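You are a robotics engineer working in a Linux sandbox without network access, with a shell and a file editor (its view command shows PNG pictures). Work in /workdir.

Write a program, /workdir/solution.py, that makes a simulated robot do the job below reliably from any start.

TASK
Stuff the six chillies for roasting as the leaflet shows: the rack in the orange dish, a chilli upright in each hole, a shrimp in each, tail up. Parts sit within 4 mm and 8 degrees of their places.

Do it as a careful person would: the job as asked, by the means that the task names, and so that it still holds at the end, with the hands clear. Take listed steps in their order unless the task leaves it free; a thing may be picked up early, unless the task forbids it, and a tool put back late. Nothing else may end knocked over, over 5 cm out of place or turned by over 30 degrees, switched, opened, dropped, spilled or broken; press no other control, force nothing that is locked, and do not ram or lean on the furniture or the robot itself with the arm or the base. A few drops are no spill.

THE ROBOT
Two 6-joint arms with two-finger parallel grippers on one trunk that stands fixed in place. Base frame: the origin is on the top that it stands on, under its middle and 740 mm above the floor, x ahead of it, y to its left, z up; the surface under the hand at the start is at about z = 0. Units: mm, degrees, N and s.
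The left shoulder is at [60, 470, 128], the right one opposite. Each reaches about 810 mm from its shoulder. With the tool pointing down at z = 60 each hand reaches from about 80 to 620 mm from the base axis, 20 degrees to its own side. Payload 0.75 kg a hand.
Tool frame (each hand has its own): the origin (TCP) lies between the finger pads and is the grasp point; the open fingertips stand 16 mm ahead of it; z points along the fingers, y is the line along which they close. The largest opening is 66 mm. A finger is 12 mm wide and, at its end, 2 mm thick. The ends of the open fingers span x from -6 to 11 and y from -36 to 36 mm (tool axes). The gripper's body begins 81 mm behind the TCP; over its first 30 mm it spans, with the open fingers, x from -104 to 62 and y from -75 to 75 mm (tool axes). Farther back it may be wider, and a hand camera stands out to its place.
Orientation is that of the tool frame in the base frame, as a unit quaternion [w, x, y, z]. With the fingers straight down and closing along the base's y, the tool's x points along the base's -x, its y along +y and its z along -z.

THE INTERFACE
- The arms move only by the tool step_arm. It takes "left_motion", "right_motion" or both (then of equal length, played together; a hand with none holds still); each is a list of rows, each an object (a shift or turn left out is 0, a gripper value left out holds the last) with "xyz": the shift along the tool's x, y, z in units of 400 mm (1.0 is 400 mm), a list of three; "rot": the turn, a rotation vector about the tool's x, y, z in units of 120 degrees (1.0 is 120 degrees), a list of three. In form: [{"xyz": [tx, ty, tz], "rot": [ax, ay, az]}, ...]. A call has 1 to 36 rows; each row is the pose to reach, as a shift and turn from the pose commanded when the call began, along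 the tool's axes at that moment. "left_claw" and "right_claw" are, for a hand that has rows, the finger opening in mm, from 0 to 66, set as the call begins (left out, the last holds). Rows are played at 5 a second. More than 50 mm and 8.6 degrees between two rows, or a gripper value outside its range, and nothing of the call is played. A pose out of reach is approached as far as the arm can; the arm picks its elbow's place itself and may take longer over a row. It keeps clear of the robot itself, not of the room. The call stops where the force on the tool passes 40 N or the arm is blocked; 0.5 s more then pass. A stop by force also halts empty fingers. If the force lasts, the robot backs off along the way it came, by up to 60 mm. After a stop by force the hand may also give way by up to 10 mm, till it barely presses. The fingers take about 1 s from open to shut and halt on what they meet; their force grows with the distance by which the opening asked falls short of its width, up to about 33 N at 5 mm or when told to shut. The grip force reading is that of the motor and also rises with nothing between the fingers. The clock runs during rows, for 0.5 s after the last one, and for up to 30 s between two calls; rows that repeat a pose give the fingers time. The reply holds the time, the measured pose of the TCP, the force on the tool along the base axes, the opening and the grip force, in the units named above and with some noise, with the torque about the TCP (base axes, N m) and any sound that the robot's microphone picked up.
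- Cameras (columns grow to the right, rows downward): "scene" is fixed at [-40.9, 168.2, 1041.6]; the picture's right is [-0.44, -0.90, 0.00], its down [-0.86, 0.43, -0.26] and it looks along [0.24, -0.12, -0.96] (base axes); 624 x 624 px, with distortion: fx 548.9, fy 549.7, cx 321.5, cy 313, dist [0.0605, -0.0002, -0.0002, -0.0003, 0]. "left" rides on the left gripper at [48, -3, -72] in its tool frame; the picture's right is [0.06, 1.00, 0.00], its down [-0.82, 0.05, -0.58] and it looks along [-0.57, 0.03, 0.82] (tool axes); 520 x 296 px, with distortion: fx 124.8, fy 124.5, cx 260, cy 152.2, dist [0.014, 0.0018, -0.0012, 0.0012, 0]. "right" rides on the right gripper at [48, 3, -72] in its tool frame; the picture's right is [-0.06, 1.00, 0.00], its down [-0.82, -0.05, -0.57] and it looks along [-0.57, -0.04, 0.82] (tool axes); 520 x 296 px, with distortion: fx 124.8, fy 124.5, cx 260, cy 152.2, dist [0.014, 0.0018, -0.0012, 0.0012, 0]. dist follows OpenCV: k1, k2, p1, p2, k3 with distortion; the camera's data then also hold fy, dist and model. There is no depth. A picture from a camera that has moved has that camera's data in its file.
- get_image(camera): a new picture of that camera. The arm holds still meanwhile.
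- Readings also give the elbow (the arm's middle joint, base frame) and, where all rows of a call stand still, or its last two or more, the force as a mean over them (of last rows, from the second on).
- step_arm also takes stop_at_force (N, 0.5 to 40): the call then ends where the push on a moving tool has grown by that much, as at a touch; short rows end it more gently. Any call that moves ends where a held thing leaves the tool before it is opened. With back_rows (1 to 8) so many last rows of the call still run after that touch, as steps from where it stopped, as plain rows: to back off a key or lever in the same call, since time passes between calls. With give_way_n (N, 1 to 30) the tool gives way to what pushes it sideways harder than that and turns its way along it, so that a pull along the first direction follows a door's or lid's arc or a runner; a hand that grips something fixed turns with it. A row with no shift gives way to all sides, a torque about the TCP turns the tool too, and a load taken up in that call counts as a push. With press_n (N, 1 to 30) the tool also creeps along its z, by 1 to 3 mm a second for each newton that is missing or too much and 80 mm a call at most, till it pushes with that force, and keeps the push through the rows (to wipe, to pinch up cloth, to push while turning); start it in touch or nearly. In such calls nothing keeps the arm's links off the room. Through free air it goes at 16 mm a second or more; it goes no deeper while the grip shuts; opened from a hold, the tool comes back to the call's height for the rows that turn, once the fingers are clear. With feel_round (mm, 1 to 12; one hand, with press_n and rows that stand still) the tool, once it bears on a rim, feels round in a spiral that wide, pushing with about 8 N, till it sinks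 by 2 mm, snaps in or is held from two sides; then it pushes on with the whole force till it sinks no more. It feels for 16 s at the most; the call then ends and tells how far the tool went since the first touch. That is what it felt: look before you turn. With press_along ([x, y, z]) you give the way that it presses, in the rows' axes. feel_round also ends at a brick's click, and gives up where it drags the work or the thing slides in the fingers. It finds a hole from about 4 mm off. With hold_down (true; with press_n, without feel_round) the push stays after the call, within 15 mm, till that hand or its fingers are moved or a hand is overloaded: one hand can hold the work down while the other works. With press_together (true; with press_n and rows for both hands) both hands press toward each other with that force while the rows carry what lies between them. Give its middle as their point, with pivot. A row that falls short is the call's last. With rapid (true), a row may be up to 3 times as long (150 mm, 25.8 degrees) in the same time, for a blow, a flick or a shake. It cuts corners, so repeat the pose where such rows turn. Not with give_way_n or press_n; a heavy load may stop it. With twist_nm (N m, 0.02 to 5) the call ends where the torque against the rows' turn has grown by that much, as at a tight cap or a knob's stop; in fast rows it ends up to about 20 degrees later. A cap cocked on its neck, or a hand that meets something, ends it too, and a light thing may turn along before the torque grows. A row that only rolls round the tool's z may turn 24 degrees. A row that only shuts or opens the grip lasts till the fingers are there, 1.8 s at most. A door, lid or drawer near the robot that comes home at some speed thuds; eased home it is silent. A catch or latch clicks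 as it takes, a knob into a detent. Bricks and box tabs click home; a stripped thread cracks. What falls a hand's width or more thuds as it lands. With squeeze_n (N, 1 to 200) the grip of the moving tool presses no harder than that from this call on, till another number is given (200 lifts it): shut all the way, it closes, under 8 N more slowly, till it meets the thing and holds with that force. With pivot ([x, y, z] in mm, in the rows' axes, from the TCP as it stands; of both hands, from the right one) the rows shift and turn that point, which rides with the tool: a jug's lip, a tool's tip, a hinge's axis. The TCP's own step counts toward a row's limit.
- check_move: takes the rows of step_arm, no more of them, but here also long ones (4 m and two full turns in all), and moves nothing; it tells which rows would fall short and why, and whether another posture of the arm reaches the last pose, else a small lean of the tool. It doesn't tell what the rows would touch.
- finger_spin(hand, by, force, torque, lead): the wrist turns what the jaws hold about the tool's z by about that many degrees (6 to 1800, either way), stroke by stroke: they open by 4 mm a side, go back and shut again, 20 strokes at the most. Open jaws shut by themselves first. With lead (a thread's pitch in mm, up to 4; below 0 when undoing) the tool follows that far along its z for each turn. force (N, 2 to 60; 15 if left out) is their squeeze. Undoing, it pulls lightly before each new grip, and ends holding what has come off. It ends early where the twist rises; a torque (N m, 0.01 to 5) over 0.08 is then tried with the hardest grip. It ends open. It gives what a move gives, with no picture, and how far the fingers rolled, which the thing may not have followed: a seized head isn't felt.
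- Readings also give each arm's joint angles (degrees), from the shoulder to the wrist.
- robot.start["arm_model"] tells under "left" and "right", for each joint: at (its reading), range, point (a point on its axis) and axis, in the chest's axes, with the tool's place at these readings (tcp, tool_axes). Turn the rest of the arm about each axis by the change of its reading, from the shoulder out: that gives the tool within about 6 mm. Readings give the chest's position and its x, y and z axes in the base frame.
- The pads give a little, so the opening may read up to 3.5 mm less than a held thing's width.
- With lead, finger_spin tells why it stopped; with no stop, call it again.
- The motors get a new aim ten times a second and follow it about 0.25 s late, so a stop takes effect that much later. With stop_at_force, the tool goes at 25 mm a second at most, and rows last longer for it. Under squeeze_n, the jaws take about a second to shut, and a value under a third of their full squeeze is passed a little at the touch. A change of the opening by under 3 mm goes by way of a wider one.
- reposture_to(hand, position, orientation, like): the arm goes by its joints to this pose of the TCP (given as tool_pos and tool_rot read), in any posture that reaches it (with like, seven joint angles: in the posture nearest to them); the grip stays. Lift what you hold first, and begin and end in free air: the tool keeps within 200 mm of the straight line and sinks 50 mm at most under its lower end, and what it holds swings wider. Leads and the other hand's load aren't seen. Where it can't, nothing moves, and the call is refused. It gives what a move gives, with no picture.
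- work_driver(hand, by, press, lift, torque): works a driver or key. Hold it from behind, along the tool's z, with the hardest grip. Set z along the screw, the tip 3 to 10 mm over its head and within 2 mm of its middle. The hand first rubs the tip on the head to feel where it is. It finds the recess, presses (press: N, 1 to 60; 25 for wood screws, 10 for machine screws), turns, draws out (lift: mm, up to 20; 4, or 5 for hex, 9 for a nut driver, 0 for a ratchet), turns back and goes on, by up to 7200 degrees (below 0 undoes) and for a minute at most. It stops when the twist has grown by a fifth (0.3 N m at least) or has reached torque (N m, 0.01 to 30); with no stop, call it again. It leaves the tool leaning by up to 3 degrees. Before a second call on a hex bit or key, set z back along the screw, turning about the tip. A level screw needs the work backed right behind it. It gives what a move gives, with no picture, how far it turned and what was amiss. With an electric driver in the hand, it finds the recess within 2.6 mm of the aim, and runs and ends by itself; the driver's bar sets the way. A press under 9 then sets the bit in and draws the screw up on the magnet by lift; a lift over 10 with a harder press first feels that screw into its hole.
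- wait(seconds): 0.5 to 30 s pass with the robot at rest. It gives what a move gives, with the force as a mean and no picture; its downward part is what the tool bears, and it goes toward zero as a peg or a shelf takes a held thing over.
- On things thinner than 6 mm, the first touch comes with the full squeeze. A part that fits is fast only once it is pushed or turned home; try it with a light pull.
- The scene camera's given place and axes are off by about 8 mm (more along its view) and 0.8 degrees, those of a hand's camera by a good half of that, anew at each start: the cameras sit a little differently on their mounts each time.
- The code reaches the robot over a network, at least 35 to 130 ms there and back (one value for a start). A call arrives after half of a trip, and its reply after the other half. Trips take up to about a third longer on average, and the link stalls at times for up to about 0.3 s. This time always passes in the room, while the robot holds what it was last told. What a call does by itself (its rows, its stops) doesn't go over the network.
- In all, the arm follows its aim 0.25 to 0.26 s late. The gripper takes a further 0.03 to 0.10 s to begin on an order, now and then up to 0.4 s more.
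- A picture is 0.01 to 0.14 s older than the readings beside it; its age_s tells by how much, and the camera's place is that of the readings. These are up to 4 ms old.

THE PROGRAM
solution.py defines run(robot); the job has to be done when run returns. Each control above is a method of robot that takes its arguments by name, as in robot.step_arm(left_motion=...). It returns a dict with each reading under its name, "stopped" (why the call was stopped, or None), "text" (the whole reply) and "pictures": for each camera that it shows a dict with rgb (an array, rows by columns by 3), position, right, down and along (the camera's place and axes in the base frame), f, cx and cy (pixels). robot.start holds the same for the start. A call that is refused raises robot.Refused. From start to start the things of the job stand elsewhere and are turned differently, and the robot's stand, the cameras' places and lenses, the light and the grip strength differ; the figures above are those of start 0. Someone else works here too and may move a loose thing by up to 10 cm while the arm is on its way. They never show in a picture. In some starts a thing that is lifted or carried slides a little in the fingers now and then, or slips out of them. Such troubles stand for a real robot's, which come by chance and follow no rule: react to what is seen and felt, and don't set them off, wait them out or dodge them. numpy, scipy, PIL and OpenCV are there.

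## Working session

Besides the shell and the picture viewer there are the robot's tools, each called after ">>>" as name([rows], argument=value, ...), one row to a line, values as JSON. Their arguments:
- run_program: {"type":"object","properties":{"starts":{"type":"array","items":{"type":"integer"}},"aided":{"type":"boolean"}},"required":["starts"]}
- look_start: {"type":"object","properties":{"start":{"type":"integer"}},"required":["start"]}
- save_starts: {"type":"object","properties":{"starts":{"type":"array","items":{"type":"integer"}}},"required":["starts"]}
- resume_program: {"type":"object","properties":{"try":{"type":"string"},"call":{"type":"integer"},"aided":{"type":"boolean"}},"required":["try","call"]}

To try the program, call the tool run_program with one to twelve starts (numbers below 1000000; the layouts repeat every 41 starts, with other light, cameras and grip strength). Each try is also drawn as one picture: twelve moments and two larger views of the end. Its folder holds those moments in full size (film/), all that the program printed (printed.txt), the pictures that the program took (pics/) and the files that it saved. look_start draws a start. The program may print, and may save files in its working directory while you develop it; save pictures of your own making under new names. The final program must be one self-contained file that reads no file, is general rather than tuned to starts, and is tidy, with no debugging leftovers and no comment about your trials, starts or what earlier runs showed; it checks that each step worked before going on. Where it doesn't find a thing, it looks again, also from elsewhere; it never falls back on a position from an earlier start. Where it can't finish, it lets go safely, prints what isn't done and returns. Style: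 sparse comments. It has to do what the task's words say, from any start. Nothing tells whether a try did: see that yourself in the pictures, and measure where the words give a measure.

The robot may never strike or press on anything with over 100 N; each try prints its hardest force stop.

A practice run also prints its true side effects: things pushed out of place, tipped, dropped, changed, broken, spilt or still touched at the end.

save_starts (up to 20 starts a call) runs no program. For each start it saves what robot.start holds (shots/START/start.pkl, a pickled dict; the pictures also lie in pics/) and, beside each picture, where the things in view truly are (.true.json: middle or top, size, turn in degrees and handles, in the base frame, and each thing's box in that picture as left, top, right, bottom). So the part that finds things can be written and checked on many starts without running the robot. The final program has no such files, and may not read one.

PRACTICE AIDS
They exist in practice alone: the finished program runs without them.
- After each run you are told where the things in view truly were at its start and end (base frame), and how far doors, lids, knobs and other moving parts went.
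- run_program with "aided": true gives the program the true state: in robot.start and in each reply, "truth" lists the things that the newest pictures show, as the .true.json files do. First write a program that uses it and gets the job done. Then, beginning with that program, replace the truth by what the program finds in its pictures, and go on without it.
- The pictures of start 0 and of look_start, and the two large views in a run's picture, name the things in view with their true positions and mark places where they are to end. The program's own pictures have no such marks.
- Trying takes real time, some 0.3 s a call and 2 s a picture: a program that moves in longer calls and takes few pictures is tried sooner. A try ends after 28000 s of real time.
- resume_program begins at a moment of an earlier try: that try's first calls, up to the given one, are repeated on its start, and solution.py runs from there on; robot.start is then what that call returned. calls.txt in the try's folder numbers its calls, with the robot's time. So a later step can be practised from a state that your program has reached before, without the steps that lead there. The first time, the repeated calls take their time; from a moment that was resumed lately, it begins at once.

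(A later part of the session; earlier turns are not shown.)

```bash
cd /workdir && cat src/food.py src/plan.py src/shapes.py
```

```text
# ------------------------------------------------------------------- parts

FLOOR = 4.0


@dataclass(eq=False)
class Hold:
    """A way to grip: where on the part, and how far in from the fingertips."""
    frame: np.ndarray
    depth: float
    opening: float
    width: tuple
    release: float
    squeeze: float
    drops: tuple
    leans: tuple
    aside: float = 0.0
    cost: float = 0.0


class Rack:
    name, colour, bar, mass = "rack", None, 0.6, 0.35
    top = Hold(pose(None, [0, 0, DECK]), 12, 48, (22, 36), 42, 200, (0,), range(-30, 31, 5))
    balls = np.array([[x, y, z, 4] for x in np.linspace(-90, 90, 7) for y in (-55, 0, 55) for z in (4, 38)], float)

    @staticmethod
    def outline(eye):
        return EDGES["rack"], np.zeros(len(EDGES["rack"]), bool)


class Tab:
    """An end of the rack, by which it can be slid with the chillies in it."""
    name, mass, balls = "rack", 0.0, np.array([[0.0, 0, 60, 1]])
    top = Hold(pose(None, [0, 0, 58]), 5, 54, (34, 46), 52, 15, (0,), range(-30, 31, 10))


class Handle:
    """The nearer of the dish's two handles: all that shows well of it once the rack is in."""
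    colour = "orange"

    @staticmethod
    def outline(eye):
        return HANDLE * [np.sign(eye[0]), np.sign(eye[0]), 1], np.ones(len(HANDLE), bool)


class Food:
    mass = 0.02

    def __init__(self):
        self.balls, self.outline, self.board = self.shape.balls, self.shape.outline, self.name + " board"

    def seat(self, hole):
        """Its place in the rack's frame, with its x pointing outward."""
        x, y, _ = HOLES[hole]
        return flat_pose(x, y, 90 * np.sign(y), self.level)

    def lying(self, x, y, yaw, rest, ground):
        turn, height = self.rests[rest]
        R = rot([0, 0, yaw]) @ rot(turn)
        return pose(R, [x, y, ground + height] - R @ self.middle)

    def centre(self, T):
        return apply(T, self.middle)

    def guesses(self, view, ground, cell=2.0):
        """Where such things seem to lie, as (score, x, y, yaw, rest), best first."""
        found, (x, y) = [], stencil_grid(56, cell)
        low, high = view.C[:2, 3] - 300, view.C[:2, 3] + 300
        for rest in range(len(self.rests)):
            T = self.lying(0, 0, 0, rest, 0)
            centres = apply(T, self.shape.centres)
            out = np.hypot(x[..., None] - centres[:, 0], y[..., None] - centres[:, 1]) - self.shape.radii
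            stencils = self.stencils(out.min(axis=2) < 0, np.abs(out.min(axis=2) - 6) < 4, out.argmin(axis=2))
            edges = self.outline(apply(inv(T), 400 * UP))[0] @ T[:3, :3].T + [T[:3, 3], [0, 0, 0]]
            hits = view.scan(stencils, edges, ground + self.rests[rest][1], cell, range(0, 360, 10), low, high, 30)
            found += [(*hit, rest) for hit in hits if hit[0] > 0.3]
        return sorted(found, reverse=True)[:12]


class Chilli(Food):
    """Its frame has the tip for its origin and z toward the mouth."""
    name, shape, colour, bar = "chilli", chilli_shape(), "yellow", 0.62
    middle, rests, level, turns = (0, 0, 44), [([0, 81, 0], 14.3)], 0.0, (0, 180)
    sides = (Hold(pose(None, [0, 0, 60]), 7, 52, (27, 38), 43, 15, (3,), range(20, 46, 5)),
             Hold(pose(None, [0, 0, 68]), 3, 18, (1, 10), 14, 15, (3,), (45, 50, 55), aside=13, cost=40))
    top = Hold(pose(None, [0, 0, 62]), 5, 46, (27, 38), 43, 12, (1.5,), range(-30, 31, 10))

    @staticmethod
    def stencils(inside, outside, ring):
        return {"yellow": balanced(inside, outside)}


class Shrimp(Food):
    """Its frame has the head's end for its origin, z along the straight part and x toward the tail."""
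    name, shape, colour, bar = "shrimp", shrimp_shape(), None, 0.8
    middle, rests, level, turns = (18, 0, 32), [([-92, 0, 0], 8.3), ([92, 0, 0], 8.3)], 33.5, (0,)
    sides = (Hold(pose(rot([0, 6, 0]), [0, 0, 37]), 3, 36, (10, 21), 28, 12, (9, 12, 15, 18, 21), range(25, 46, 5)),)
    top = Hold(pose(None, [5, 0, 50]), 6, 32, (9, 21), 30, 15, (2,), range(-30, 31, 10))

    @staticmethod
    def stencils(inside, outside, ring):
        body, tail = inside & (ring <= 25), inside & (ring > 25)
        return {"flesh": balanced(body, outside, 0.65), "red": balanced(tail, body, 0.35)}


RACK, TAB, CHILLI, SHRIMP = Rack(), Tab(), Chilli(), Shrimp()


class Part:
    """Its pose is kept against what carries it: a board, the rack, a hand or the top itself."""

    def __init__(self, kind, carrier, T):
        self.kind, self.hole, self.hold = kind, None, None
        self.put(T, carrier)

    def put(self, T, carrier=None):
        self.carrier = carrier or self.carrier
        self.local = inv(self.carrier()) @ T

    @property
    def T(self):
        return self.carrier() @ self.local

    @property
    def centre(self):
        return self.kind.centre(self.T)


# ---------------------------------------------------------------- planning

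def pad(depth):
    """The middle of the finger pads, this far from their tips, in the tool's frame."""
    return np.array([4.4 - 0.085 * depth, 0, 16 - depth])


def tool_at(axes, point, depth):
    return pose(axes, point - axes @ pad(depth))


def side_grips(hold, T, leans):
    """Poses of the tool, in a lying part's frame, with the fingers leaning toward its lower end."""
    H = T @ hold.frame
    across = hold.aside * unit(np.cross(UP, H[:3, 2]))
    return {(way, side, lean): inv(T) @ tool_at(tool_axes(bearing(-way * H[:3, 2]), way * lean), H[:3, 3] + side * across, hold.depth)
            for way in (1, -1) for side in ((1, -1) if hold.aside else (0,)) for lean in leans}


def top_grips(hold):
    """Leans and poses of the tool, in a standing part's frame."""
    return [(lean, tool_at(tool_axes(head, lean), hold.frame[:3, 3], hold.depth)) for head in (0, 180) for lean in hold.leans]


def backed(T, mm):
    return shifted(T, -mm * T[:3, 2])


def clearance(arm, room, q, balls):
    return room.gaps(arm_balls(arm, q, balls)).min()


def strain(q):
    """Zero in easy postures, growing toward a straight wrist, a straight elbow and the joints' ends."""
    near = [35 - q[4], q[4] - 108, 45 - q[2], abs(q[3]) - 120, abs(q[5]) - 150]
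    return float((np.maximum(near, 0) ** 2).sum() / 60)


def ease(arm, room, poses, opening, jump=50):
    """How well the arm takes the worst of these poses: zero at best, minus infinity where it can't."""
    worst, balls, last = 0.0, hand_balls(opening), None
    for T in poses:
        q = arm.solve(T)
        if q is None or (last is not None and np.abs(q - last).max() > jump):
            return -np.inf
        gaps = room.gaps(arm_balls(arm, q, balls))
        fingers, body = gaps[:FINGERS].min(), gaps[FINGERS:].min()
        if fingers < 1 or body < 4:
            return -np.inf
        worst, last = min(worst, 2 * min(fingers - 5, 0) + min(body - 15, 0) - strain(q)), q
    return worst


STRIDE = np.array([9, 9, 8, 4, 4, 2.0])  # roughly the hand's travel in mm for a degree of each joint


def grown_route(seeds, is_clear, rounds=300):
    """Grow two random trees toward each other; each node is kept as the way to it from its root."""
    rng, trees = np.random.default_rng(0), [list(ways) for ways in seeds]
    ends = [tree[0][0] for tree in trees]
    low = np.maximum(np.min(ends, axis=0) - 40, [-170, -95, 25, -170, 20, -170])
    high = np.minimum(np.max(ends, axis=0) + 40, [170, 60, 165, 170, 120, 170])

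    def extend(tree, target, steps):
        way = min(tree, key=lambda way: np.abs(way[-1] - target) @ STRIDE)
        for _ in range(steps):
            share = min(1, 120 / (np.abs(target - way[-1]) @ STRIDE + 1e-9))
            q = way[-1] + share * (target - way[-1])
            if not is_clear(way[-1], q):
                break
            way = way + [q]
            tree.append(way)
            if share == 1:
                return way, True
        return way, False

    for k in range(rounds):
        one, _ = extend(trees[k % 2], rng.uniform(low, high), 3)
        other, met = extend(trees[1 - k % 2], one[-1], 30)
        if met:
            route = other + one[-2::-1] if k % 2 else one + other[-2::-1]
            kept = [0]
            while kept[-1] < len(route) - 1:
                later = range(len(route) - 1, kept[-1], -1)
                kept.append(next((i for i in later if is_clear(route[kept[-1]], route[i])), kept[-1] + 1))
            return [route[i] for i in kept]
    return None


def find_route(arm, room, goal, balls):
    """Joint angles to pass on the way to `goal`; None if no way is clear."""
    start = arm.q
    ends = [(arm.chain.forward(q)[:3, 3], clearance(arm, room, q, balls) - 2) for q in (start, goal)]

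    def lifted(q, by):
        higher = arm.solve(shifted(arm.tool(q), by * UP), 2.0)
        return q if higher is None else higher

    def leg_is_clear(need, a, b):
        """Near its ends a route makes do with the room that they have, and it dips no lower than they lie."""
        n = int(np.ceil(np.abs(b - a) @ STRIDE / 25))
        for i in range(n):
            q = a + (b - a) * (i + 0.5) / n
            here = arm.chain.forward(q)[:3, 3]
            wanted = min(need, *(free + 0.2 * np.linalg.norm(here - end) for end, free in ends))
            if here[2] < min(100, *(end[2] - 5 for end, _ in ends)) or clearance(arm, room, q, balls) < wanted:
                return False
        return True

    routes = [[start, goal]]
    for by in (30, 70, 120):
        a, b = lifted(start, by), lifted(goal, by)
        routes += [[start, lifted((start + goal) / 2, by), goal], [start, a, b, goal], [start, a, lifted((a + b) / 2, by), b, goal]]
    for need in (20, 10):
        is_clear = partial(leg_is_clear, need)
        route = next((route for route in routes if all(map(is_clear, route, route[1:]))), None)
        if route is None:
            seeds = [[[q]] + [[q, lifted(q, by)] for by in (30, 70) if is_clear(q, lifted(q, by))] for q in (start, goal)]
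            route = grown_route(seeds, is_clear)
        if route is not None:
            return route[1:]
    return None


def gaze(arm, room, balls, target, distance, head, toward=0.0, slant=0.0, tip=0.0):
    """Joint angles that put `target` high in the picture, or `tip` degrees lower, as near to the wish as the arm allows."""
    away = unit((target - arm.chain.shoulder) * [1, 1, 0])
    wish = np.tan(np.radians(slant)) * heading(toward) - UP
    options = [(2 * abs(out) + 2 * abs(1 - scale) + abs(turn) / 60, out, scale, turn)
               for out in (0, 0.2, -0.2, 0.4, -0.4, 0.7, 1.0) for scale in (1, 0.85, 1.15, 0.7, 1.4) for turn in (0, 30, -30, 60, -60, 180)]
    for _, out, scale, turn in sorted(options):
        z = unit(wish + out * away)
        y = unit(np.cross(z, heading(head + turn)))
        R = np.c_[np.cross(y, z), y, z] @ rot([0, tip, 0])
        q = arm.solve(pose(R, target - scale * distance * z - R @ [56, 0, -72]), 8.0)
        if q is not None and strain(q) < 3 and clearance(arm, room, q, balls) > 25:
            return q
    return None


# ------------------------------------------------------------------ shapes

LENGTH, MOUTH, BORE = 72.0, 16.0, 13.7


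class Shape:
    """Rings strung along a line in the x-z plane; `radii` lie in that plane and `widths` across it."""

    def __init__(self, x, z, radii, widths, bore=None):
        self.centres, self.radii, self.bore = np.c_[x, 0 * x, z], radii, bore
        self.stretch = np.c_[np.ones(len(x)), widths / radii, np.ones(len(x))]
        step = np.gradient(self.centres, axis=0)
        self.along, self.slope = unit(step), np.gradient(np.maximum(radii, widths)) / np.linalg.norm(step, axis=1)
        self.balls = np.c_[self.centres, np.maximum(radii, widths)][1:-1:3]
        if bore:
            self.balls = np.vstack([self.balls[:-1], np.c_[self.ring(-1, 8, radii[-1] - 3)[:, 0] - [0, 0, 4], np.full(8, 4.5)]])

    def flanks(self, eye):
        """Where lines of sight graze the body: points and outward normals."""
        d = (eye - self.centres) / self.stretch
        ahead = (d * self.along).sum(1)
        across = d - ahead[:, None] * self.along + 1e-9
        c = (self.radii + self.slope * ahead) / np.linalg.norm(across, axis=1)
        u, s = unit(across), np.sqrt(np.maximum(1 - c * c, 0))
        out = []
        for side in (1, -1):
            radial = c[:, None] * u + side * s[:, None] * np.cross(self.along, u)
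            normal = unit((radial - self.slope[:, None] * self.along) / self.stretch)
            out.append(np.stack([self.centres + self.radii[:, None] * radial * self.stretch, normal], 1)[s > 0.3])
        return np.vstack(out)

    def ring(self, k, n, radius=None):
        a = 2 * np.pi * (np.arange(n) + 0.5) / n
        radial = np.cos(a)[:, None] * np.cross([0, 1, 0], self.along[k]) + np.sin(a)[:, None] * [0, 1, 0]
        return np.stack([self.centres[k] + (radius or self.radii[k]) * radial * self.stretch[k], unit(radial / self.stretch[k])], 1)

    def end(self, k, n, eye):
        """The part of an end's rim that lies on the outline."""
        ring, out = self.ring(k, n), self.along[k] * (1 if k else -1)
        sight = unit(eye - ring[:, 0])
        side, facing = ((ring[:, 1] - self.slope[k] * self.along[k]) * sight).sum(1), sight @ out
        normal = unit(np.abs(facing)[:, None] * ring[:, 1] + np.abs(side)[:, None] * out + 1e-9)
        return np.stack([ring[:, 0], normal], 1)[side * facing < 0]

    def outline(self, eye):
        """Edges as points and directions, and which of them lie inside a bright rim."""
        open_end = self.bore and unit(eye - self.centres[-1])[2] > 0.25
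        surface = np.vstack([self.flanks(eye), self.end(0, 8, eye), self.end(-1, 28 if self.bore else 6, eye)])
        edges = np.stack([surface[:, 0], unit(np.cross(eye - surface[:, 0], surface[:, 1]))], 1)
        if not self.bore:
            edges = edges[~shaded(eye, edges[:, 0], np.c_[self.centres, self.radii - 1.5], both_ways=True)]
        elif open_end:
            edges = np.vstack([edges[edges[:, 0, 2] < LENGTH - 1], circle(self.centres[-1], self.bore, 30) * [[1], [-1]]])
        return edges, (edges[:, 0, 2] > LENGTH - 1) & bool(open_end)


def chilli_shape(radii=(1.1, 3.1, 6.4, 9.3, 12.2, 14.9, 16.9, MOUTH), bore=BORE, start=1.0):
    z = np.linspace(start, LENGTH, 22)
    radii = np.interp(z, (0, 3.5, 10, 20, 30, 45, 60, LENGTH), radii)
    return Shape(0 * z, z, radii, radii, bore)


def shrimp_shape(radii=(6, 7.9, 8.6, 8.6, 8.2, 7, 5.7, 3.9, 3.2, 2), widths=(4.2, 5.3, 6), line=(36.0, 24.3, 90.0, 93.1, 0.9)):
    straight, bend, sweep, length, start = line
    s = np.linspace(start, length, 33)
    a = np.clip((s - straight) / bend, 0, np.radians(sweep))
    rest = s - straight - a * bend
    x, z = bend * (1 - np.cos(a)) + rest * np.sin(a), straight + bend * np.sin(a) + rest * np.cos(a)
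    knots, s = (0, 5, 14, 25, 37, 50, 62, 73, 82, 94), np.linspace(0, 94, 33)
    return Shape(x, z, np.interp(s, knots, radii), np.interp(s, knots, [*radii[:7], *widths]))


Fit = namedtuple("Fit", "T count quality")


def fit(outline, guess, pivot, spread, sights, colour=None, search=True):
    """Lay an outline on pictures, turning and shifting it about the frame `pivot` within `spread`.

    `sights` pairs each view with a test for hidden points; `colour` is one that fills the outline."""
    spread, local, z = np.asarray(spread, float), inv(pivot) @ guess, np.zeros(6)

    def traces(z):
        T = pivot @ twist(z * spread) @ local
        for view, hidden in sights:
            edges, rim = outline(apply(inv(T), view.C[:3, 3]))
            pts, px, normal = view.trace(edges, inv(view.C) @ T)
            ok = view.clear(px, 2) & (pts[:, 2] > 0.4 * np.linalg.norm(pts, axis=1)) & ~hidden(view.C[:3, 3], apply(T, edges[:, 0]))
            if ok.any():
                yield view, edges[ok], rim[ok], pts[ok], px[ok], normal[ok]

    def filling(view, rim, pts, px, normal):
        if colour is None:
            return 0.0
        inward = normal * view.focal[0] / pts[:, 2:]
        contrast = sum(np.sign(mm) * sample(view.likeness[colour], px + mm * inward) for mm in (-5, -2, 2, 5))
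        return 0.5 * contrast[..., ~rim].sum(-1) * len(rim) / max(np.sum(~rim), 20)

    def score(Z):
        turns = Rotation.from_rotvec(Z[:, :3] * spread[:3], degrees=True).as_matrix().transpose(0, 2, 1)
        total = np.zeros(len(Z))
        for view, edges, rim, pts, _, normal in seen:
            px = view.pixels(apply(pivot, apply(local, edges[:, 0]) @ turns + (Z[:, 3:] * spread[3:])[:, None]))
            total += view.edge_strength(px, normal).sum(1) + filling(view, rim, pts, px, normal)
        return total / 2

    if search:
        seen = list(traces(z))
        z = best_of_draws(score, 1.3 * np.eye(6), rounds=5, draws=200)
    for reach in (3, 3, 2, 2, 1.5):
        H, g, count, merit = np.eye(6), -z, 0, 0.0
        centre = apply(pivot, z[3:] * spread[3:])
        for view, _, rim, pts, px, normal in traces(z):
            grey = view.redness if colour == "orange" else view.glow
            offset, contrast = np.where(rim, find_edges(grey, px, normal, reach), find_edges(view.soft, px, normal, reach))
            moves = np.c_[turn_columns(view.C, pivot[:3, :3].T, centre), shift_columns(view.C) @ pivot[:3, :3]]
            slopes = view.slopes(pts, normal)
            J = -slopes @ moves * spread
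            weight = (contrast > 0.07) / (1 + (4 * offset / reach) ** 2)
            H, g, count = H + J.T @ (J * weight[:, None]), g + J.T @ (weight * offset), count + len(px)
            met = np.sum((contrast > 0.07) & (np.abs(offset) < np.maximum(0.9, 0.6 * np.linalg.norm(slopes[:, 3:], axis=1))))
            share = 0 if colour is None else min(np.sum(~rim) / 20, 1)
            merit += (1 - share / 2) * met + 0.7 * filling(view, rim, pts, px, normal)
        z = z + np.linalg.solve(H, g)
    return Fit(pivot @ twist(z * spread) @ local, count, merit / max(count, 1))
```

```bash
cd /workdir && cat src/arm.py && cat dev/x/base.py dev/x/e3.py && ls runs | tail -30
```

```text
# -------------------------------------------------------------------- arms

ROW_MM, ROW_DEG = 42.0, 7.5


class Lag:
    """How far each joint rests from its command: sag and friction, learnt on the way."""

    def __init__(self):
        self.gain = np.array([[0, 0, 0.15, 0], [0, -0.13, 0.25, 0.08], [0, -0.13, 0.22, 0.07],
                              [0, -0.7, 0.15, 0], [0, -0.5, 0.18, 0], [0, 0, 0.22, 0]], float)
        spread = np.array([[0.2, 0, 0.08, 0], [0.3, 0.05, 0.15, 0.03], [0.3, 0.05, 0.15, 0.03],
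                           [0.3, 0.4, 0.08, 0], [0.3, 0.4, 0.08, 0], [0.3, 0, 0.1, 0]])
        self.cov = np.array([np.diag(s ** 2) for s in spread])

    @staticmethod
    def terms(load, way):
        return np.stack([np.ones(6), load, way, way * np.abs(load)], 1)

    def predict(self, load, way):
        return (self.terms(load, way) * self.gain).sum(1)

    def learn(self, load, way, seen, moved):
        f = self.terms(load, way)
        self.cov[:, 0, 0] += 0.04 ** 2
        stuck = (seen - self.predict(load, way)) * way > 0
        for j in np.flatnonzero(moved | stuck):
            k = self.cov[j] @ f[j] / (f[j] @ self.cov[j] @ f[j] + 0.15 ** 2)
            self.gain[j] += k * np.clip(seen[j] - f[j] @ self.gain[j], -0.8, 0.8)
            self.cov[j] -= np.outer(k, f[j] @ self.cov[j])


MOUNTS = {"left": pose(rot([-28.08, -26.41, 83.61]), [47.5, -2.85, -71.05]),
          "right": pose(rot([-26.85, -28.52, 90.22]), [47.45, 2.75, -71.75])}

# What the readings don't know: joint zeros, the foot's place and tilt, flex, the camera's seat.
ZEROS, FOOT, TILT, FLEX, SEAT = slice(0, 6), slice(6, 9), slice(9, 11), slice(11, 15), slice(15, 21)
ERROR_SPREAD = np.array([1.5, 1, 1, 4, 1.5, 3.5, 3, 3, 1.2, 0.4, 0.4, 0.04, 0.06, 0.35, 0.35, 0.3, 0.3, 0.3, 3, 3, 6])


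def twist(x):
    return pose(rot(x[:3]), x[3:6])


def turn_columns(C, ways, points):
    """The camera's motion, in its own axes, per degree of turn about these lines."""
    return np.vstack([(ways @ C[:3, :3]).T, np.radians(np.cross(ways, C[:3, 3] - points) @ C[:3, :3]).T])


def shift_columns(C):
    return np.vstack([np.zeros((3, 3)), C[:3, :3].T])


class Arm:
    """Joint angles are the motors' readings; poses are true ones, as far as `error` is known."""

    def __init__(self, robot, side):
        self.robot, self.side, self.chain = robot, side, Chain(side)
        self.error = np.zeros(21)
        self.lag = Lag()
        self.held, self.load = None, 0.0
        self.take(robot.start)
        self.forget_command()

    def take(self, reply):
        side = self.side
        self.reply = reply
        read = pose(Rotation.from_quat(np.roll(reply[side + "_tool_rot"], -1)).as_matrix(), reply[side + "_tool_pos"])
        self.q = self.chain.nearest(read, np.delete(reply[side + "_joint angles"], 2))
        self.opening, self.squeeze = reply[side + "_opening"], reply[side + "_finger_force"]
        self.force = np.array(reply[side + "_force"])

    def forget_command(self):
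        self.way = np.zeros(6)
        self.command = self.chain.forward(self.q + self.lag.predict(self.chain.weight(self.q, self.load), self.way))

    def foot(self, error):
        R, ground = rot(np.r_[error[TILT], 0]), self.chain.shoulder * [1, 1, 0]
        return pose(R, ground + error[FOOT] - R @ ground)

    def bent(self, q, error):
        return q + error[ZEROS] + np.r_[0, error[FLEX], 0] * self.chain.weight(q)

    def tool(self, q, error=None):
        error = self.error if error is None else error
        return self.foot(error) @ self.chain.forward(self.bent(q, error))

    @property
    def T(self):
        return self.tool(self.q)

    @property
    def mount(self):
        return MOUNTS[self.side] @ twist(self.error[SEAT])

    def camera(self, q, error):
        """The camera's pose, and how it moves with each entry of `error`."""
        C = self.tool(q, error) @ MOUNTS[self.side] @ twist(error[SEAT])
        F = self.foot(error)
        ways, points = self.chain.axes(self.bent(q, error))
        joints = turn_columns(C, ways @ F[:3, :3].T, apply(F, points))
        tilt = turn_columns(C, np.eye(3)[:2], self.chain.shoulder * [1, 1, 0])
        return C, np.hstack([joints, shift_columns(C), tilt, (joints * self.chain.weight(q))[:, 1:5], np.eye(6)])

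    def solve(self, T, margin=6.0):
        """Readings that give this pose, with the wrist bent the usual way; None if there are none."""
        q = self.chain.solve(inv(self.foot(self.error)) @ T)
        if q is None:
            return None
        q = 2 * q - self.bent(q, self.error)
        return q if np.all(q > LIMITS[:, 0] + margin) and np.all(q < LIMITS[:, 1] - margin) else None

    def play(self, poses, **options):
        rows = []
        for P in poses:
            D = inv(self.command) @ P
            rows.append({"xyz": (D[:3, 3] / 400).tolist(), "rot": (rotvec(D[:3, :3]) / 120).tolist()})
        self.take(self.robot.step_arm(**{self.side + "_motion": rows}, **options))
        self.command = poses[-1]
        if self.reply["stopped"]:
            self.forget_command()
        return not self.reply["stopped"]

    def follow(self, path, free=True, rest=1, **options):
        """Go through these joint angles, leading each joint by its lag. False if the arm was stopped."""
        begin, last, way = self.q, self.q, self.way
        before, poses = self.chain.nearest(self.command, self.q), []
        for q in path:
            going = np.abs(q - last) > 0.06
            way, last = np.where(going, np.sign(q - last), way), np.where(going, q, last)
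            aim = q + self.lag.predict(self.chain.weight(q, self.load), way)
            if len(path) == 1 and np.abs(q - begin).max() < 2:
                onward = np.where(way == self.way, before + 1.2 * (q - begin), aim)
                aim = np.where(going, onward, before)
            poses += self.rows_between(before, aim)
            before = aim
        poses += poses[-1:] * rest
        for i in range(0, len(poses), 36):
            if not self.play(poses[i:i + 36], **options):
                return False
        self.way = way
        if free:
            self.lag.learn(self.chain.weight(self.q, self.load), way, before - self.q, (self.q - begin) * way > 0.1)
        return True

    def rows_between(self, a, b):
        n = max(1, int(np.ceil(np.abs(b - a).max() / 9)))
        while True:
            poses = [self.chain.forward(a + (b - a) * i / n) for i in range(n + 1)]
            worst = np.max([np.divide(gap(A, B), (ROW_MM, ROW_DEG)) for A, B in zip(poses, poses[1:])])
            if worst <= 1:
                return poses[1:]
            n = max(n + 1, int(n * worst))

    def line(self, T, step=15.0, start=None):
        """Joint angles along a straight line to T; None if a part of it is out of reach."""
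        start = self.T if start is None else start
        mm, deg = gap(start, T)
        n = int(max(1, np.ceil(mm / step), np.ceil(deg / 6)))
        path = [self.solve(blend(start, T, (i + 1) / n), 1.0) for i in range(n)]
        return None if any(q is None for q in path) else path

    def settle(self, T, within=1.5, point=(0, 0, 0)):
        """Close in on a pose, judged at a point of the tool. The outer joints, which stick least, make up small misses."""
        def miss():
            now = self.T
            return np.r_[apply(T, point) - apply(now, point), rotvec(T[:3, :3] @ now[:3, :3].T)]

        for slack in (1, 1, 1.2, 1.6, 2, 2.4):
            mm, deg = np.linalg.norm(miss().reshape(2, 3), axis=1)
            if mm < slack * within and deg < slack * 1.5 or mm > 2.5 and self.force @ unit(miss()[:3]) < -12:
                break
            ways, points = self.chain.axes(self.q)
            J = np.vstack([np.radians(np.cross(ways, apply(self.T, point) - points)).T, ways.T])
            J = J * ([1, 1, 1, 1, 1, 1] if mm > 4 or deg > 1.5 else [0, 0, 1, 1, 1, 1])
            if not self.follow([self.q + np.linalg.solve(J.T @ J + 0.05 * np.eye(6), J.T @ miss())]):
                return False
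        return True

    def grip(self, opening, squeeze=200, rows=4):
        self.play([self.command] * rows, squeeze_n=squeeze, **{self.side + "_claw": opening})
        return self.opening

def truth_of(J,hole,T=None):
    T=T or STATE['truth']; r=[t for t in T if t['name']=='chilli rack']
    if r: STATE['rack']=r[0]
    rack=STATE['rack']; a=np.radians(rack['yaw']); X=np.array([np.cos(a),np.sin(a)]); X*=np.sign(-X[1]); Y=np.array([-X[1],X[0]])
    s=1 if hole<3 else -1; H=np.array(rack['centre'][:2])+HOLES[hole][0]*X+HOLES[hole][1]*Y; o=''
    for t in T:
        c=np.array(t['centre'])
        if t['name'][0]=='h' and np.linalg.norm(c[:2]-H)<12: o+=f" C t{t['tilt']} z{c[2]:.0f}"
    for t in T:
        c=np.array(t['centre']); w=np.radians(t['yaw'])
        if t['name'][0]=='w' and np.linalg.norm(c[:2]-20*np.array([np.cos(w),np.sin(w)])-H)<20:
            spin=(t['yaw']-np.degrees(np.arctan2(*(s*Y)[::-1]))+180)%360-180
            o+=f" | S t{t['tilt']} spin{spin:.0f} out{(c[:2]-H)@Y*s-18:.1f} sd{(c[:2]-H)@X:.1f} z{c[2]:.0f}"
    return o
def peek(J,hole,label,cam='scene'):
    J.robot.get_image(camera=cam); print(f"{label}:{truth_of(J,hole)}")
_print=print
def print(*a): _print(*a,file=open('out.txt','a')); note(*a)

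def est(J,hole):
    c,s=J.standing(CHILLI,hole),J.standing(SHRIMP,hole)
    o=f"C{J.posture(c)[0][:2]}"
    if s: R=inv(c.T)@s.T; o+=f" S{J.posture(s)[0]} c{J.posture(s)[1]} r{rotvec(R[:3,:3])[1]:.1f} h{R[:3,3]-[0,0,33.5]}"
    return o
def rk():
    T=STATE['truth']; r,d=[next((t for t in T if t['name']==n),None) for n in('chilli rack','roasting dish')]
    return f"R{r['centre'][0]-d['centre'][0]:.0f},{r['centre'][1]-d['centre'][1]:.0f},{(r['yaw']-d['yaw']+90)%180-90:.0f}" if r and d else 'R?'
def report(J,hole,label):
    J.inspect(hole); print(f"{label:16s}{rk()}{truth_of(J,hole)} || {est(J,hole)}")
LISTS=[[('n',5,9,1,.3),('n',5,9,1,.3),('s',-2),('n',5,11,1,-.7),('s',-2),('n',5,9,0,.3),('n',5,0,2,.3),('s',-2),('n',5,11,1,.3)],
       [('n',5,11,1,.3),('n',5,0,1,.3),('s',-2),('n',5,9,1,-.7),('s',-2),('n',5,9,0,.3),('n',5,9,2,.3),('s',-2),('n',4,9,1,.3)]]
LIMIT=560
def real_run(robot):
    global LEAN,PUSH,DROP,HEAD
    J=Job(robot); J.survey()
    for food in (CHILLI,SHRIMP): J.persist(J.search,food)
    if not J.persist(J.seat_rack): return
    k=int(J.world.x[SPOTS['shrimp board']][0])
    hole=J.order(SHRIMP)[(1,2,4,5)[k%4]]
    J.is_crooked=lambda p: p.kind is CHILLI and J.posture(p)[1][2]>3
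    J.persist(J.fill,CHILLI,hole); print('hole',hole,'empty',truth_of(J,hole),'||',est(J,hole))
    J.persist(J.fill,SHRIMP,hole); print('dropped',truth_of(J,hole),'||',est(J,hole))
    for v in LISTS[int(J.world.x[SPOTS['shrimp board']][1])%2]:
        try:
            if v[0]=='n': LEAN,PUSH,HEAD,DROP=v[1:]; J.nestle(hole)
            else: LEAN=v[1]; J.straighten(hole)
            report(J,hole,str(v).replace(' ','')[1:-1])
        except Setback as e: print('setback',e); J.recover(); J.inspect(hole)
    J.robot.wait(seconds=30); J.robot.wait(seconds=30); report(J,hole,'wait')
    for k in range(4):
        m=J.rack_misfit(); print('misfit',round(m,1),J.world.x[SPOTS['rack']]-J.world.x[SPOTS['dish']],rk())
        if k==0: J.world.x[SPOTS['dish']]+=[2.5,1.5,1.0]
        if k<3: J.nudge_rack(); report(J,hole,'nudged')
021_start47
021_start49
021_start5
021_start51
021_start52
022_start17
023_start2
023_start3
023_start47
023_start49
023_start5
023_start52
024_start2
024_start3
024_start47
024_start52
024_start7
024_start9
025_start1
025_start3
025_start47
025_start52
025_start7
025_start9
026_start1
026_start3
026_start47
026_start52
026_start7
026_start9
```

```bash
cd /workdir && for d in runs/026_start*; do echo == $d; cut -c1-200 $d/out.txt; done
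```

```text
== runs/026_start1
hole 1 empty  C t5 z40 || C[-0.6 -4.3]
Setback: the right arm doesn't reach.
dropped  C t5 z40 | S t17 spin69 out-18.3 sd-22.0 z70 || C[-3.7 -5.5] S[-11.9 -13.4  69. ] c[-18.5  21.7   0.8] r-10.9 h[2.3 3.3 1. ]
'n',5,9,1,0.3   R-1,0,0 C t6 z40 | S t6 spin-1 out-4.1 sd1.3 z72 || C[-0.2 -6.7] S[-0.6 -5.9  0.1] c[-3.3 -1.2  2.1] r0.8 h[-0.2 -1.6  0.5]
'n',5,9,1,0.3   R-1,0,0 C t6 z40 | S t6 spin-1 out-3.5 sd0.0 z72 || C[-0.1 -6.8] S[ 0.5 -5.9 -0. ] c[-3.1  0.2  2.1] r0.9 h[0.  0.4 0.5]
's',-2          R-2,0,0 C t5 z40 | S t12 spin-1 out7.6 sd0.7 z66 || C[0.2 4. ] S[ 0.6 11.9 -0.5] c[ 7.2 -0.4 -3.6] r7.9 h[-0.5  0.1  0.7]
'n',5,11,1,-0.7 R-2,1,0 C t6 z40 | S t6 spin-1 out-2.8 sd1.9 z72 || C[ 0.2 -6.7] S[ 0.9 -6.4 -0.2] c[-2.8 -0.5  2. ] r0.3 h[0.5 0.1 0.2]
's',-2          R-2,1,0 C t7 z40 | S t14 spin0 out8.0 sd1.6 z65 || C[0.2 5.6] S[ 0.5 13.8  0.4] c[ 8.  -1.  -4.5] r8.2 h[-0.7 -0.9  0.7]
'n',5,9,0,0.3   R-3,1,0 C t6 z40 | S t6 spin-1 out-3.1 sd0.9 z72 || C[ 0.1 -7.5] S[ 0.4 -6.4  0. ] c[-3.5 -0.4  2.2] r1.1 h[ 0.  -0.1  0.4]
'n',5,0,2,0.3   R-3,1,0 C t6 z40 | S t6 spin-1 out-2.8 sd1.9 z72 || C[ 0.6 -6.7] S[ 0.6 -6.1 -0.1] c[-2.3 -0.9  2.2] r0.6 h[ 0.8 -0.5  0.4]
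's',-2          R-3,1,0 C t6 z40 | S t13 spin0 out7.6 sd0.7 z66 || C[-0.5  4.9] S[-0.6 12.9  0.5] c[ 7.8 -0.4 -3.9] r8.0 h[-0.4 -1.   0.9]
'n',5,11,1,0.3  R-3,1,0 C t6 z40 | S t6 spin-1 out-4.5 sd0.4 z72 || C[ 0.  -7.5] S[-0.6 -6.4  0. ] c[-4.3 -0.2  2.1] r1.1 h[-0.9 -0.5  0.5]
wait            R-3,1,0 C t6 z40 | S t6 spin-1 out-4.5 sd0.4 z72 || C[ 0.  -7.5] S[ 0.5 -6.6  0.1] c[-4.3  0.4  2.1] r0.9 h[-0.7  0.6  0.4]
misfit 3.1 [-2.8  1.  -0.1] R-3,1,0
nudged          R2,1,1 C t5 z40 | S t13 spin-3 out6.5 sd-1.1 z66 || C[-1.8  3.7] S[-1.5 14.  -2.4] c[ 6.7  1.1 -3.7] r10.3 h[-2.   1.   1.5]
misfit 3.6 [2.  1.1 1.2] R2,1,1
nudged          R0,0,0 C t2 z40 | S t11 spin-1 out5.4 sd0.6 z67 || C[0.5 2.6] S[ 1.6 10.4  0.1] c[ 6.3  0.3 -3. ] r7.8 h[-0.4  1.2  0.8]
misfit 0.6 [-0.5  0.  -0. ] R0,0,0
nudged          R0,0,-1 C t3 z40 | S t11 spin0 out5.8 sd0.6 z67 || C[0.8 2.8] S[ 1.5 11.5  0. ] c[ 6.5 -0.6 -3. ] r8.7 h[-0.9  0.2  1.2]
misfit 0.8 [-0.5 -0.  -0.3] R0,0,-1
calls 421 t 840.6
== runs/026_start3
hole 1 empty  C t5 z40 || C[ 1.8 -3.6]
dropped  C t2 z40 | S t16 spin12 out-1.8 sd-9.0 z72 || C[-2.5 -1.4] S[-15.6  -6.9   9.8] c[-1.2  9.2  2.4] r-5.7 h[ 2.9 -2.6  1.9]
'n',5,11,1,0.3  R0,-1,1 C t5 z40 | S t5 spin1 out-2.1 sd2.2 z71 || C[ 1.4 -5.4] S[ 1.3 -4.2  1.8] c[-2.1 -1.5  2.1] r1.3 h[-0.2 -1.1  0.9]
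'n',5,0,1,0.3   R0,-1,1 C t0 z40 | S t7 spin0 out5.9 sd1.2 z68 || C[0.3 1.6] S[0.3 6.9 0.9] c[ 5.4 -0.9 -1.3] r5.3 h[ 0.5 -1.   1.1]
's',-2          R0,-1,0 C t3 z40 | S t10 spin0 out6.4 sd2.3 z67 || C[1.5 3.3] S[3.1 9.  0.9] c[ 6.3 -1.8 -2.5] r5.7 h[ 0.2 -0.4  0.8]
'n',5,9,1,-0.7  R0,-1,0 C t5 z40 | S t5 spin-2 out-2.8 sd2.7 z71 || C[ 2.4 -4.3] S[ 2.2 -4.2 -1.5] c[-2.4 -2.6  1.7] r0.1 h[-0.5 -0.7  0.6]
's',-2          R0,-1,0 C t5 z40 | S t12 spin-2 out7.1 sd1.0 z66 || C[-0.6  4.4] S[-1.2 12.6 -1.8] c[ 6.6 -1.  -3.8] r8.2 h[-1.5 -1.1  0.8]
'n',5,9,0,0.3   R0,-1,0 C t6 z40 | S t6 spin0 out-4.6 sd0.0 z72 || C[ 0.  -7.3] S[-0.4 -6.9  0.2] c[-4.   0.2  2.3] r0.4 h[-0.3 -0.1  0.4]
'n',5,9,2,0.3   R0,-1,0 C t5 z40 | S t5 spin0 out-1.1 sd1.2 z71 || C[ 1.  -4.8] S[ 1.1 -4.5  0.3] c[-1.1 -0.7  2.2] r0.3 h[ 1.  -0.   0.8]
's',-2          R0,-1,0 C t3 z40 | S t10 spin1 out6.9 sd0.1 z67 || C[-0.1  4.1] S[-0.4 10.3  0.5] c[ 6.8 -0.1 -3.2] r6.2 h[-0.1 -0.5  0.6]
'n',4,9,1,0.3   R0,-1,0 C t6 z40 | S t6 spin0 out-4.6 sd0.0 z72 || C[ 0.1 -7.2] S[ 0.3 -6.2  0.3] c[-3.6 -0.3  2.2] r1.0 h[-0.3 -0.2  0.5]
wait            R0,-1,0 C t6 z40 | S t6 spin0 out-4.6 sd0.0 z72 || C[ 0.1 -7.2] S[ 0.4 -6.1  0.6] c[-3.8 -0.2  2.4] r1.0 h[-0.5 -0.1  0.7]
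misfit 1.8 [ 0.3 -1.3  0.5] R0,-1,0
nudged          R2,0,1 C t3 z40 | S t11 spin0 out3.5 sd-4.3 z68 || C[-2.9  0.6] S[-8.   6.5  0.8] c[ 4.   4.4 -1.6] r5.9 h[-0.5 -0.6  1. ]
misfit 3.1 [1.8 0.6 1. ] R2,0,1
nudged          R0,0,0 C t0 z40 | S t9 spin0 out5.4 sd-1.6 z68 || C[-0.2  1.9] S[-3.9  7.9  1.2] c[ 5.4  1.8 -1.9] r6.0 h[ 0.  -0.7  1. ]
misfit 0.4 [ 0.1  0.2 -0.2] R0,0,0
nudged          R0,0,0 C t1 z40 | S t10 spin0 out5.4 sd-1.6 z67 || C[-0.1  2.2] S[-3.8  8.2  1. ] c[ 5.5  1.8 -2.2] r6.0 h[-0.1 -0.6  0.8]
misfit 0.7 [ 0.5  0.1 -0.2] R0,0,0
calls 403 t 798.8
== runs/026_start47
hole 4 empty  C t3 z40 || C[-1.3 -1.9]
dropped  C t3 z40 | S t12 spin-141 out-32.0 sd-18.0 z69 || C[ 3.5 -3.3] S[  -3.    14.6 -139.8] c[-32.2 -18.3  -0.6] r11.9 h[-4.3 -1.1  0.9]
'n',5,9,1,0.3   R0,-1,0 C t5 z40 | S t9 spin5 out-0.9 sd-4.2 z70 || C[ 2.8 -6.4] S[ 6.9 -1.3  3.1] c[-0.9 -5.2  0.2] r5.2 h[-0.6 -2.   0.2]
'n',5,9,1,0.3   R0,-1,0 C t5 z40 | S t5 spin1 out-3.0 sd2.8 z71 || C[-1.  -5.7] S[ 1.7 -4.7  0.8] c[-2.7  2.5  2.7] r0.9 h[-0.4  3.1  1.4]
's',-2          R0,-2,1 C t4 z40 | S t11 spin0 out6.0 sd1.0 z67 || C[0.3 3. ] S[ 1.  11.3  0.7] c[ 5.8  1.5 -3.3] r8.3 h[-1.4  1.8  0.8]
'n',5,11,1,-0.7 R0,-2,1 C t4 z40 | S t4 spin-1 out-1.0 sd-0.0 z71 || C[-0.5 -4.8] S[ 1.2 -4.6  1. ] c[-0.6  1.3  2. ] r0.2 h[1.5 1.7 0.6]
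's',-2          R0,-2,1 C t3 z40 | S t9 spin0 out7.0 sd-0.0 z67 || C[-0.4  3. ] S[-0.3 10.1  0. ] c[ 6.3  0.9 -2.9] r7.0 h[-0.3  0.7  0.7]
'n',5,9,0,0.3   R0,-2,1 C t3 z40 | S t5 spin-1 out3.0 sd4.0 z69 || C[-2.8 -2.3] S[-4.3  2.6 -0.5] c[2.6 4.5 0.1] r5.0 h[0.4 2.  1.2]
'n',5,0,2,0.3   R0,-2,1 C t1 z40 | S t9 spin0 out6.0 sd-0.0 z68 || C[-0.7  1.7] S[2.1 6.7 1.3] c[ 5.9  2.1 -2. ] r5.1 h[1.1 2.7 0.5]
's',-2          R0,-2,1 C t3 z40 | S t11 spin1 out7.0 sd-0.0 z67 || C[0.4 3.1] S[2.2 8.6 1.6] c[ 6.   0.7 -2.9] r5.5 h[0.1 1.4 0.2]
'n',5,11,1,0.3  R0,-2,1 C t6 z40 | S t6 spin-1 out-4.0 sd-1.0 z72 || C[-0.8 -7.6] S[ 0.7 -6.1  0.5] c[-4.4  0.1  2.7] r1.5 h[-1.   0.2  1.1]
wait            R0,-2,1 C t6 z40 | S t6 spin-1 out-4.0 sd-1.0 z72 || C[-0.7 -7.3] S[ 1.2 -6.6  1. ] c[-4.3  0.2  2.9] r0.7 h[-0.7  0.6  1.2]
misfit 2.1 [-0.9 -1.3  0.5] R0,-2,1
nudged          R3,0,2 C t6 z40 | S t6 spin-1 out-5.0 sd0.3 z72 || C[-1.4 -7.5] S[ 1.4 -7.6  0.1] c[-4.6  0.7  3.3] r-0.0 h[-0.3  1.4  1.3]
misfit 4.2 [2.8 0.1 1.4] R3,0,2
nudged          R0,0,0 C t3 z40 | S t11 spin1 out6.0 sd-2.1 z67 || C[-0.1  2.6] S[ 1.9  8.5 -1.4] c[ 6.1 -2.  -3.4] r5.9 h[ 0.4 -0.5 -0.3]
misfit 0.7 [-0.4  0.4  0.1] R0,0,0
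nudged          R0,0,0 C t3 z40 | S t12 spin0 out6.0 sd-2.1 z67 || C[0.  2.7] S[ 1.5  9.1 -1.1] c[ 6.  -2.  -3.3] r6.4 h[-0.1 -0.8 -0. ]
misfit 0.8 [-0.5  0.3  0.2] R0,0,0
calls 398 t 776.8
== runs/026_start52
hole 5 empty  C t5 z40 || C[ 2.7 -3.2]
dropped  C t5 z40 | S t13 spin-171 out-37.5 sd-9.4 z69 || C[ 3.5 -4.6] S[   3.2   17.8 -169.6] c[-38.6 -10.1  -0.2] r13.1 h[-2.6 -0.1  1.7]
'n',5,9,1,0.3   R0,1,1 C t1 z40 | S t7 spin-1 out6.2 sd-2.1 z68 || C[1.  0.9] S[ 2.   5.5 -0.4] c[ 5.6 -2.4 -1.6] r4.5 h[ 1.5 -1.1  0.3]
'n',5,9,1,0.3   R0,1,1 C t6 z40 | S t6 spin0 out-3.8 sd-1.7 z72 || C[-0.2 -7.4] S[ 1.5 -7.1  0.2] c[-4.3 -0.9  2.8] r0.3 h[-0.4 -0.1  0.9]
's',-2          R0,1,1 C t4 z40 | S t13 spin4 out7.1 sd-0.1 z66 || C[0.5 3.2] S[ 1.4 10.2  3.7] c[ 5.9  0.  -4.1] r7.1 h[-0.8 -0.6 -0.4]
'n',5,11,1,-0.7 R0,1,1 C t6 z40 | S t6 spin-3 out-2.8 sd-1.6 z72 || C[ 0.5 -6.7] S[-0.7 -4.2 -2.7] c[-3.5 -1.6  1.8] r2.5 h[-1.4 -1.1  0.8]
's',-2          R0,2,1 C t5 z40 | S t13 spin-3 out8.0 sd1.0 z66 || C[-0.2  4.5] S[-5.9 11.8 -2. ] c[ 7.   1.1 -3.9] r7.3 h[-0.7 -1.2  0.5]
'n',5,9,0,0.3   R0,2,1 C t6 z40 | S t6 spin-1 out-4.9 sd0.3 z72 || C[-0.2 -7.4] S[ 0.4 -7.6 -1.2] c[-4.   0.3  3.1] r-0.2 h[0.3 0.8 1. ]
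'n',5,0,2,0.3   R0,2,1 C t4 z40 | S t4 spin0 out-0.9 sd-0.5 z71 || C[-0.4 -4.6] S[-1.  -5.4 -0.3] c[-0.3 -0.8  1.9] r-0.7 h[ 2.3 -1.3  0.2]
's',-2          R0,2,1 C t3 z40 | S t10 spin3 out6.0 sd0.9 z67 || C[0.5 2.9] S[0.1 5.2 2.1] c[ 6.5 -0.6 -2.9] r2.3 h[ 2.5 -1.2 -1. ]
'n',5,11,1,0.3  R0,2,1 C t6 z40 | S t6 spin2 out-2.8 sd-1.6 z72 || C[ 0.7 -6.2] S[ 0.4 -6.3  2.5] c[-3.  -1.1  2.3] r-0.1 h[ 0.3 -1.5  0.5]
wait            R0,2,1 C t6 z40 | S t6 spin2 out-2.8 sd-1.6 z72 || C[ 0.6 -6.3] S[-0.  -6.7  2.3] c[-2.9 -1.3  2.4] r-0.4 h[ 0.6 -1.9  0.5]
misfit 2.5 [-0.2  2.3  0.3] R0,2,1
nudged          R3,1,2 C t6 z40 | S t6 spin3 out-5.0 sd0.5 z72 || C[-0.4 -7.2] S[-2.1 -6.8  3.1] c[-4.1 -1.   2.4] r0.4 h[-0.4 -3.1  0.6]
misfit 4.5 [2.4 0.9 1.8] R3,1,2
nudged          R2,0,2 C t0 z40 | S t8 spin2 out5.1 sd-1.1 z68 || C[0.1 0.9] S[-0.6  7.4  1.2] c[ 5.3 -0.8 -1.7] r6.5 h[ 0.2 -1.6  0.9]
misfit 3.6 [1.9 0.4 1.5] R2,0,2
nudged          R-1,0,1 C t5 z40 | S t13 spin2 out7.1 sd-1.1 z66 || C[0.3 4.4] S[-2.   9.4  0.7] c[ 7.  -1.5 -4.1] r5.0 h[ 0.6 -2.8 -0.6]
misfit 0.8 [-0.4  0.2  0.3] R-1,0,1
calls 453 t 846.0
== runs/026_start7
hole 5 empty  C t0 z40 || C[-0.9  1.4]
dropped  C t2 z40 | S t12 spin-139 out-29.6 sd-18.6 z70 || C[ 3.4 -1.5] S[  -8.    12.7 -137.6] c[-29.7 -18.5   0.2] r9.3 h[-4.4 -2.3  0.4]
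'n',5,11,1,0.3  R0,-1,1 C t6 z40 | S t6 spin0 out-4.0 sd-1.5 z72 || C[ 2.1 -7. ] S[-0.1 -6.8 -1.4] c[-3.8 -2.3  3.3] r0.2 h[-0.1 -1.7  1.5]
'n',5,0,1,0.3   R0,-1,1 C t6 z40 | S t6 spin1 out-3.0 sd-0.5 z72 || C[ 2.3 -6.8] S[ 1.  -4.9 -0.3] c[-3.6 -1.   3.1] r1.8 h[-0.9 -0.   1.8]
's',-2          R-1,-1,1 C t5 z40 | S t12 spin1 out7.1 sd1.1 z66 || C[-1.2  3.7] S[-0.7 11.7  1.6] c[ 6.6  1.6 -3.6] r8.0 h[-0.8  0.5  0.7]
'n',5,9,1,-0.7  R-1,-1,1 C t1 z40 | S t9 spin-2 out6.0 sd-1.8 z68 || C[0.4 1.5] S[ 2.5  9.8 -2.8] c[ 5.5 -2.1 -2. ] r8.3 h[-0.7  0.2  1.6]
's',-2          R-1,-1,1 C t2 z40 | S t10 spin-2 out6.0 sd-1.8 z67 || C[0.9 2.4] S[ 2.1 10.  -2.2] c[ 6.1 -2.2 -2.3] r7.6 h[-0.5 -0.2  1.3]
'n',5,9,0,0.3   R-1,-1,1 C t6 z40 | S t6 spin0 out-5.0 sd-0.4 z72 || C[ 0.5 -7.4] S[-0.2 -6.  -0.7] c[-4.3 -0.7  3. ] r1.4 h[-1.  -0.6  1.5]
'n',5,9,2,0.3   R-1,-1,1 C t0 z40 | S t2 spin1 out5.0 sd0.2 z69 || C[0.5 1.1] S[-0.1  1.3  1.1] c[ 5.2  0.2 -0. ] r0.2 h[ 3.4 -0.2  0.5]
's',-2          R-1,-1,1 C t3 z40 | S t5 spin1 out6.1 sd1.2 z68 || C[-0.4  2.6] S[-0.5  5.6  0.5] c[ 6.2  0.7 -1.4] r3.0 h[1.9 0.2 0.6]
'n',4,9,1,0.3   R-1,-1,1 C t0 z40 | S t5 spin0 out6.0 sd-0.8 z69 || C[0.6 1.5] S[-0.8  4.2 -0.6] c[ 5.8 -0.8 -0.3] r2.7 h[ 2.3 -1.   1.2]
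wait            R-1,-1,1 C t0 z40 | S t5 spin0 out6.0 sd-0.8 z69 || C[0.3 1.3] S[0.1 4.5 0.1] c[ 5.9 -0.4 -0.4] r3.1 h[ 2.3 -0.3  1.2]
misfit 1.5 [-0.3 -0.9  0.6] R-1,-1,1
nudged          R2,2,1 C t3 z40 | S t7 spin1 out2.9 sd-3.7 z70 || C[ 3.5 -2.1] S[5.5 1.8 1. ] c[ 3.6 -4.   0.8] r4.0 h[ 1.8 -0.8  1.5]
misfit 4.2 [2.4 2.2 0.9] R2,2,1
nudged          R0,-1,0 C t5 z40 | S t11 spin1 out7.0 sd0.1 z67 || C[-0.5  4. ] S[ 2.2 12.3 -0.1] c[ 7.2 -0.8 -2.8] r8.3 h[-0.7  0.4  1.7]
misfit 0.8 [-0.  -0.6  0.3] R0,-1,0
nudged          R0,-1,0 C t5 z40 | S t11 spin0 out8.0 sd-1.0 z66 || C[-0.4  3.8] S[ 1.2  8.2 -0.1] c[ 7.4 -1.2 -3.7] r4.4 h[ 1.7 -0.5 -0.7]
misfit 0.2 [ 0.  -0.2  0.1] R0,-1,0
calls 395 t 782.4
== runs/026_start9
hole 4 empty  C t6 z40 || C[ 1.  -5.6]
dropped  C t5 z40 | S t12 spin-107 out-30.1 sd-20.6 z67 || C[ 2.  -6.5] S[  13.6    0.6 -107.7] c[-29.3 -21.4  -2.7] r3.2 h[-1.1 -0.2  1.2]
'n',5,9,1,0.3   R0,0,0 C t6 z40 | S t6 spin0 out-3.8 sd-0.2 z72 || C[ 1.2 -7. ] S[ 0.  -7.5 -1.7] c[-2.6 -1.5  2. ] r-0.5 h[ 1.5 -0.9 -0.2]
'n',5,9,1,0.3   R0,0,0 C t6 z40 | S t6 spin2 out-6.1 sd2.6 z72 || C[ 0.3 -7.5] S[-1.6 -8.  -0.2] c[-4.3  1.   1.8] r-0.5 h[-0.   0.1 -0.3]
's',-2          R1,-1,0 C t5 z40 | S t14 spin1 out7.1 sd1.7 z65 || C[-0.2  3.8] S[-1.5 13.2  1.2] c[ 6.6  1.8 -4.5] r9.4 h[-1.6  0.5  0.4]
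'n',5,11,1,-0.7 R0,-1,0 C t6 z40 | S t6 spin1 out-4.8 sd-0.3 z72 || C[-0.1 -7.7] S[-2.  -8.  -1.9] c[-4.1 -0.8  2. ] r-0.3 h[ 0.3 -1.4 -0.1]
's',-2          R0,-1,0 C t5 z40 | S t14 spin1 out7.2 sd-0.3 z66 || C[0.2 3.8] S[-0.4 12.2  0.2] c[ 6.8 -0.1 -4. ] r8.3 h[-0.9 -0.4  0.4]
'n',5,9,0,0.3   R0,-1,0 C t6 z40 | S t6 spin1 out-5.8 sd-0.4 z72 || C[ 0.1 -8. ] S[-2.1 -8.6 -1.6] c[-4.4 -0.9  2. ] r-0.7 h[ 0.3 -1.7 -0.3]
'n',5,0,2,0.3   R0,-1,0 C t6 z40 | S t6 spin3 out-5.1 sd2.7 z72 || C[-0.4 -7.5] S[-2.4 -6.8  0.3] c[-3.9  2.2  2. ] r0.6 h[-0.3  0.7  0.2]
's',-2          R0,-1,0 C t5 z40 | S t13 spin3 out7.0 sd2.7 z66 || C[0.1 4. ] S[-0.6 12.6  2.4] c[ 7.   2.4 -4.1] r8.6 h[-1.   1.2  0.6]
'n',5,11,1,0.3  R0,-1,0 C t6 z40 | S t6 spin1 out-5.1 sd2.7 z72 || C[-0.  -7.7] S[-1.6 -7.2 -1.1] c[-3.9  1.5  2.3] r0.4 h[0.  0.9 0.3]
wait            R0,-1,0 C t6 z40 | S t6 spin1 out-5.1 sd2.7 z72 || C[-0.2 -7.7] S[-2.  -7.3 -1.1] c[-3.9  1.6  2.2] r0.4 h[0.1 0.8 0.2]
misfit 0.7 [-0.1 -0.5  0.3] R0,-1,0
nudged          R4,1,1 C t6 z40 | S t6 spin1 out-5.1 sd2.9 z72 || C[ 0.6 -7.3] S[-1.3 -6.8  0.1] c[-4.   1.6  2. ] r0.5 h[-0.4  0.9  0.2]
misfit 5.0 [3.5 1.2 1.1] R4,1,1
nudged          R1,-2,0 C t4 z40 | S t10 spin1 out4.8 sd4.5 z67 || C[-2.4  1.3] S[-2.2 10.8  0.4] c[ 5.   4.4 -3.4] r9.5 h[-1.8  2.8  0.6]
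misfit 2.1 [ 0.5 -1.6 -0.4] R1,-2,0
nudged          R0,-1,0 C t4 z40 | S t12 spin1 out6.9 sd3.7 z66 || C[-1.9  2.8] S[-4.8 13.6  1.5] c[ 6.3  3.4 -3.6] r10.8 h[-2.1  0.1  1.6]
misfit 1.0 [-0.3 -0.9  0.1] R0,-1,0
calls 437 t 801.2
```

```bash
cd /workdir && ls start0/pics; cat start0/pics/000_scene.true.json 2>/dev/null | head -c 2500
```

```text
000_left.json
000_left.png
000_right.json
000_right.png
000_scene.json
000_scene.png
```

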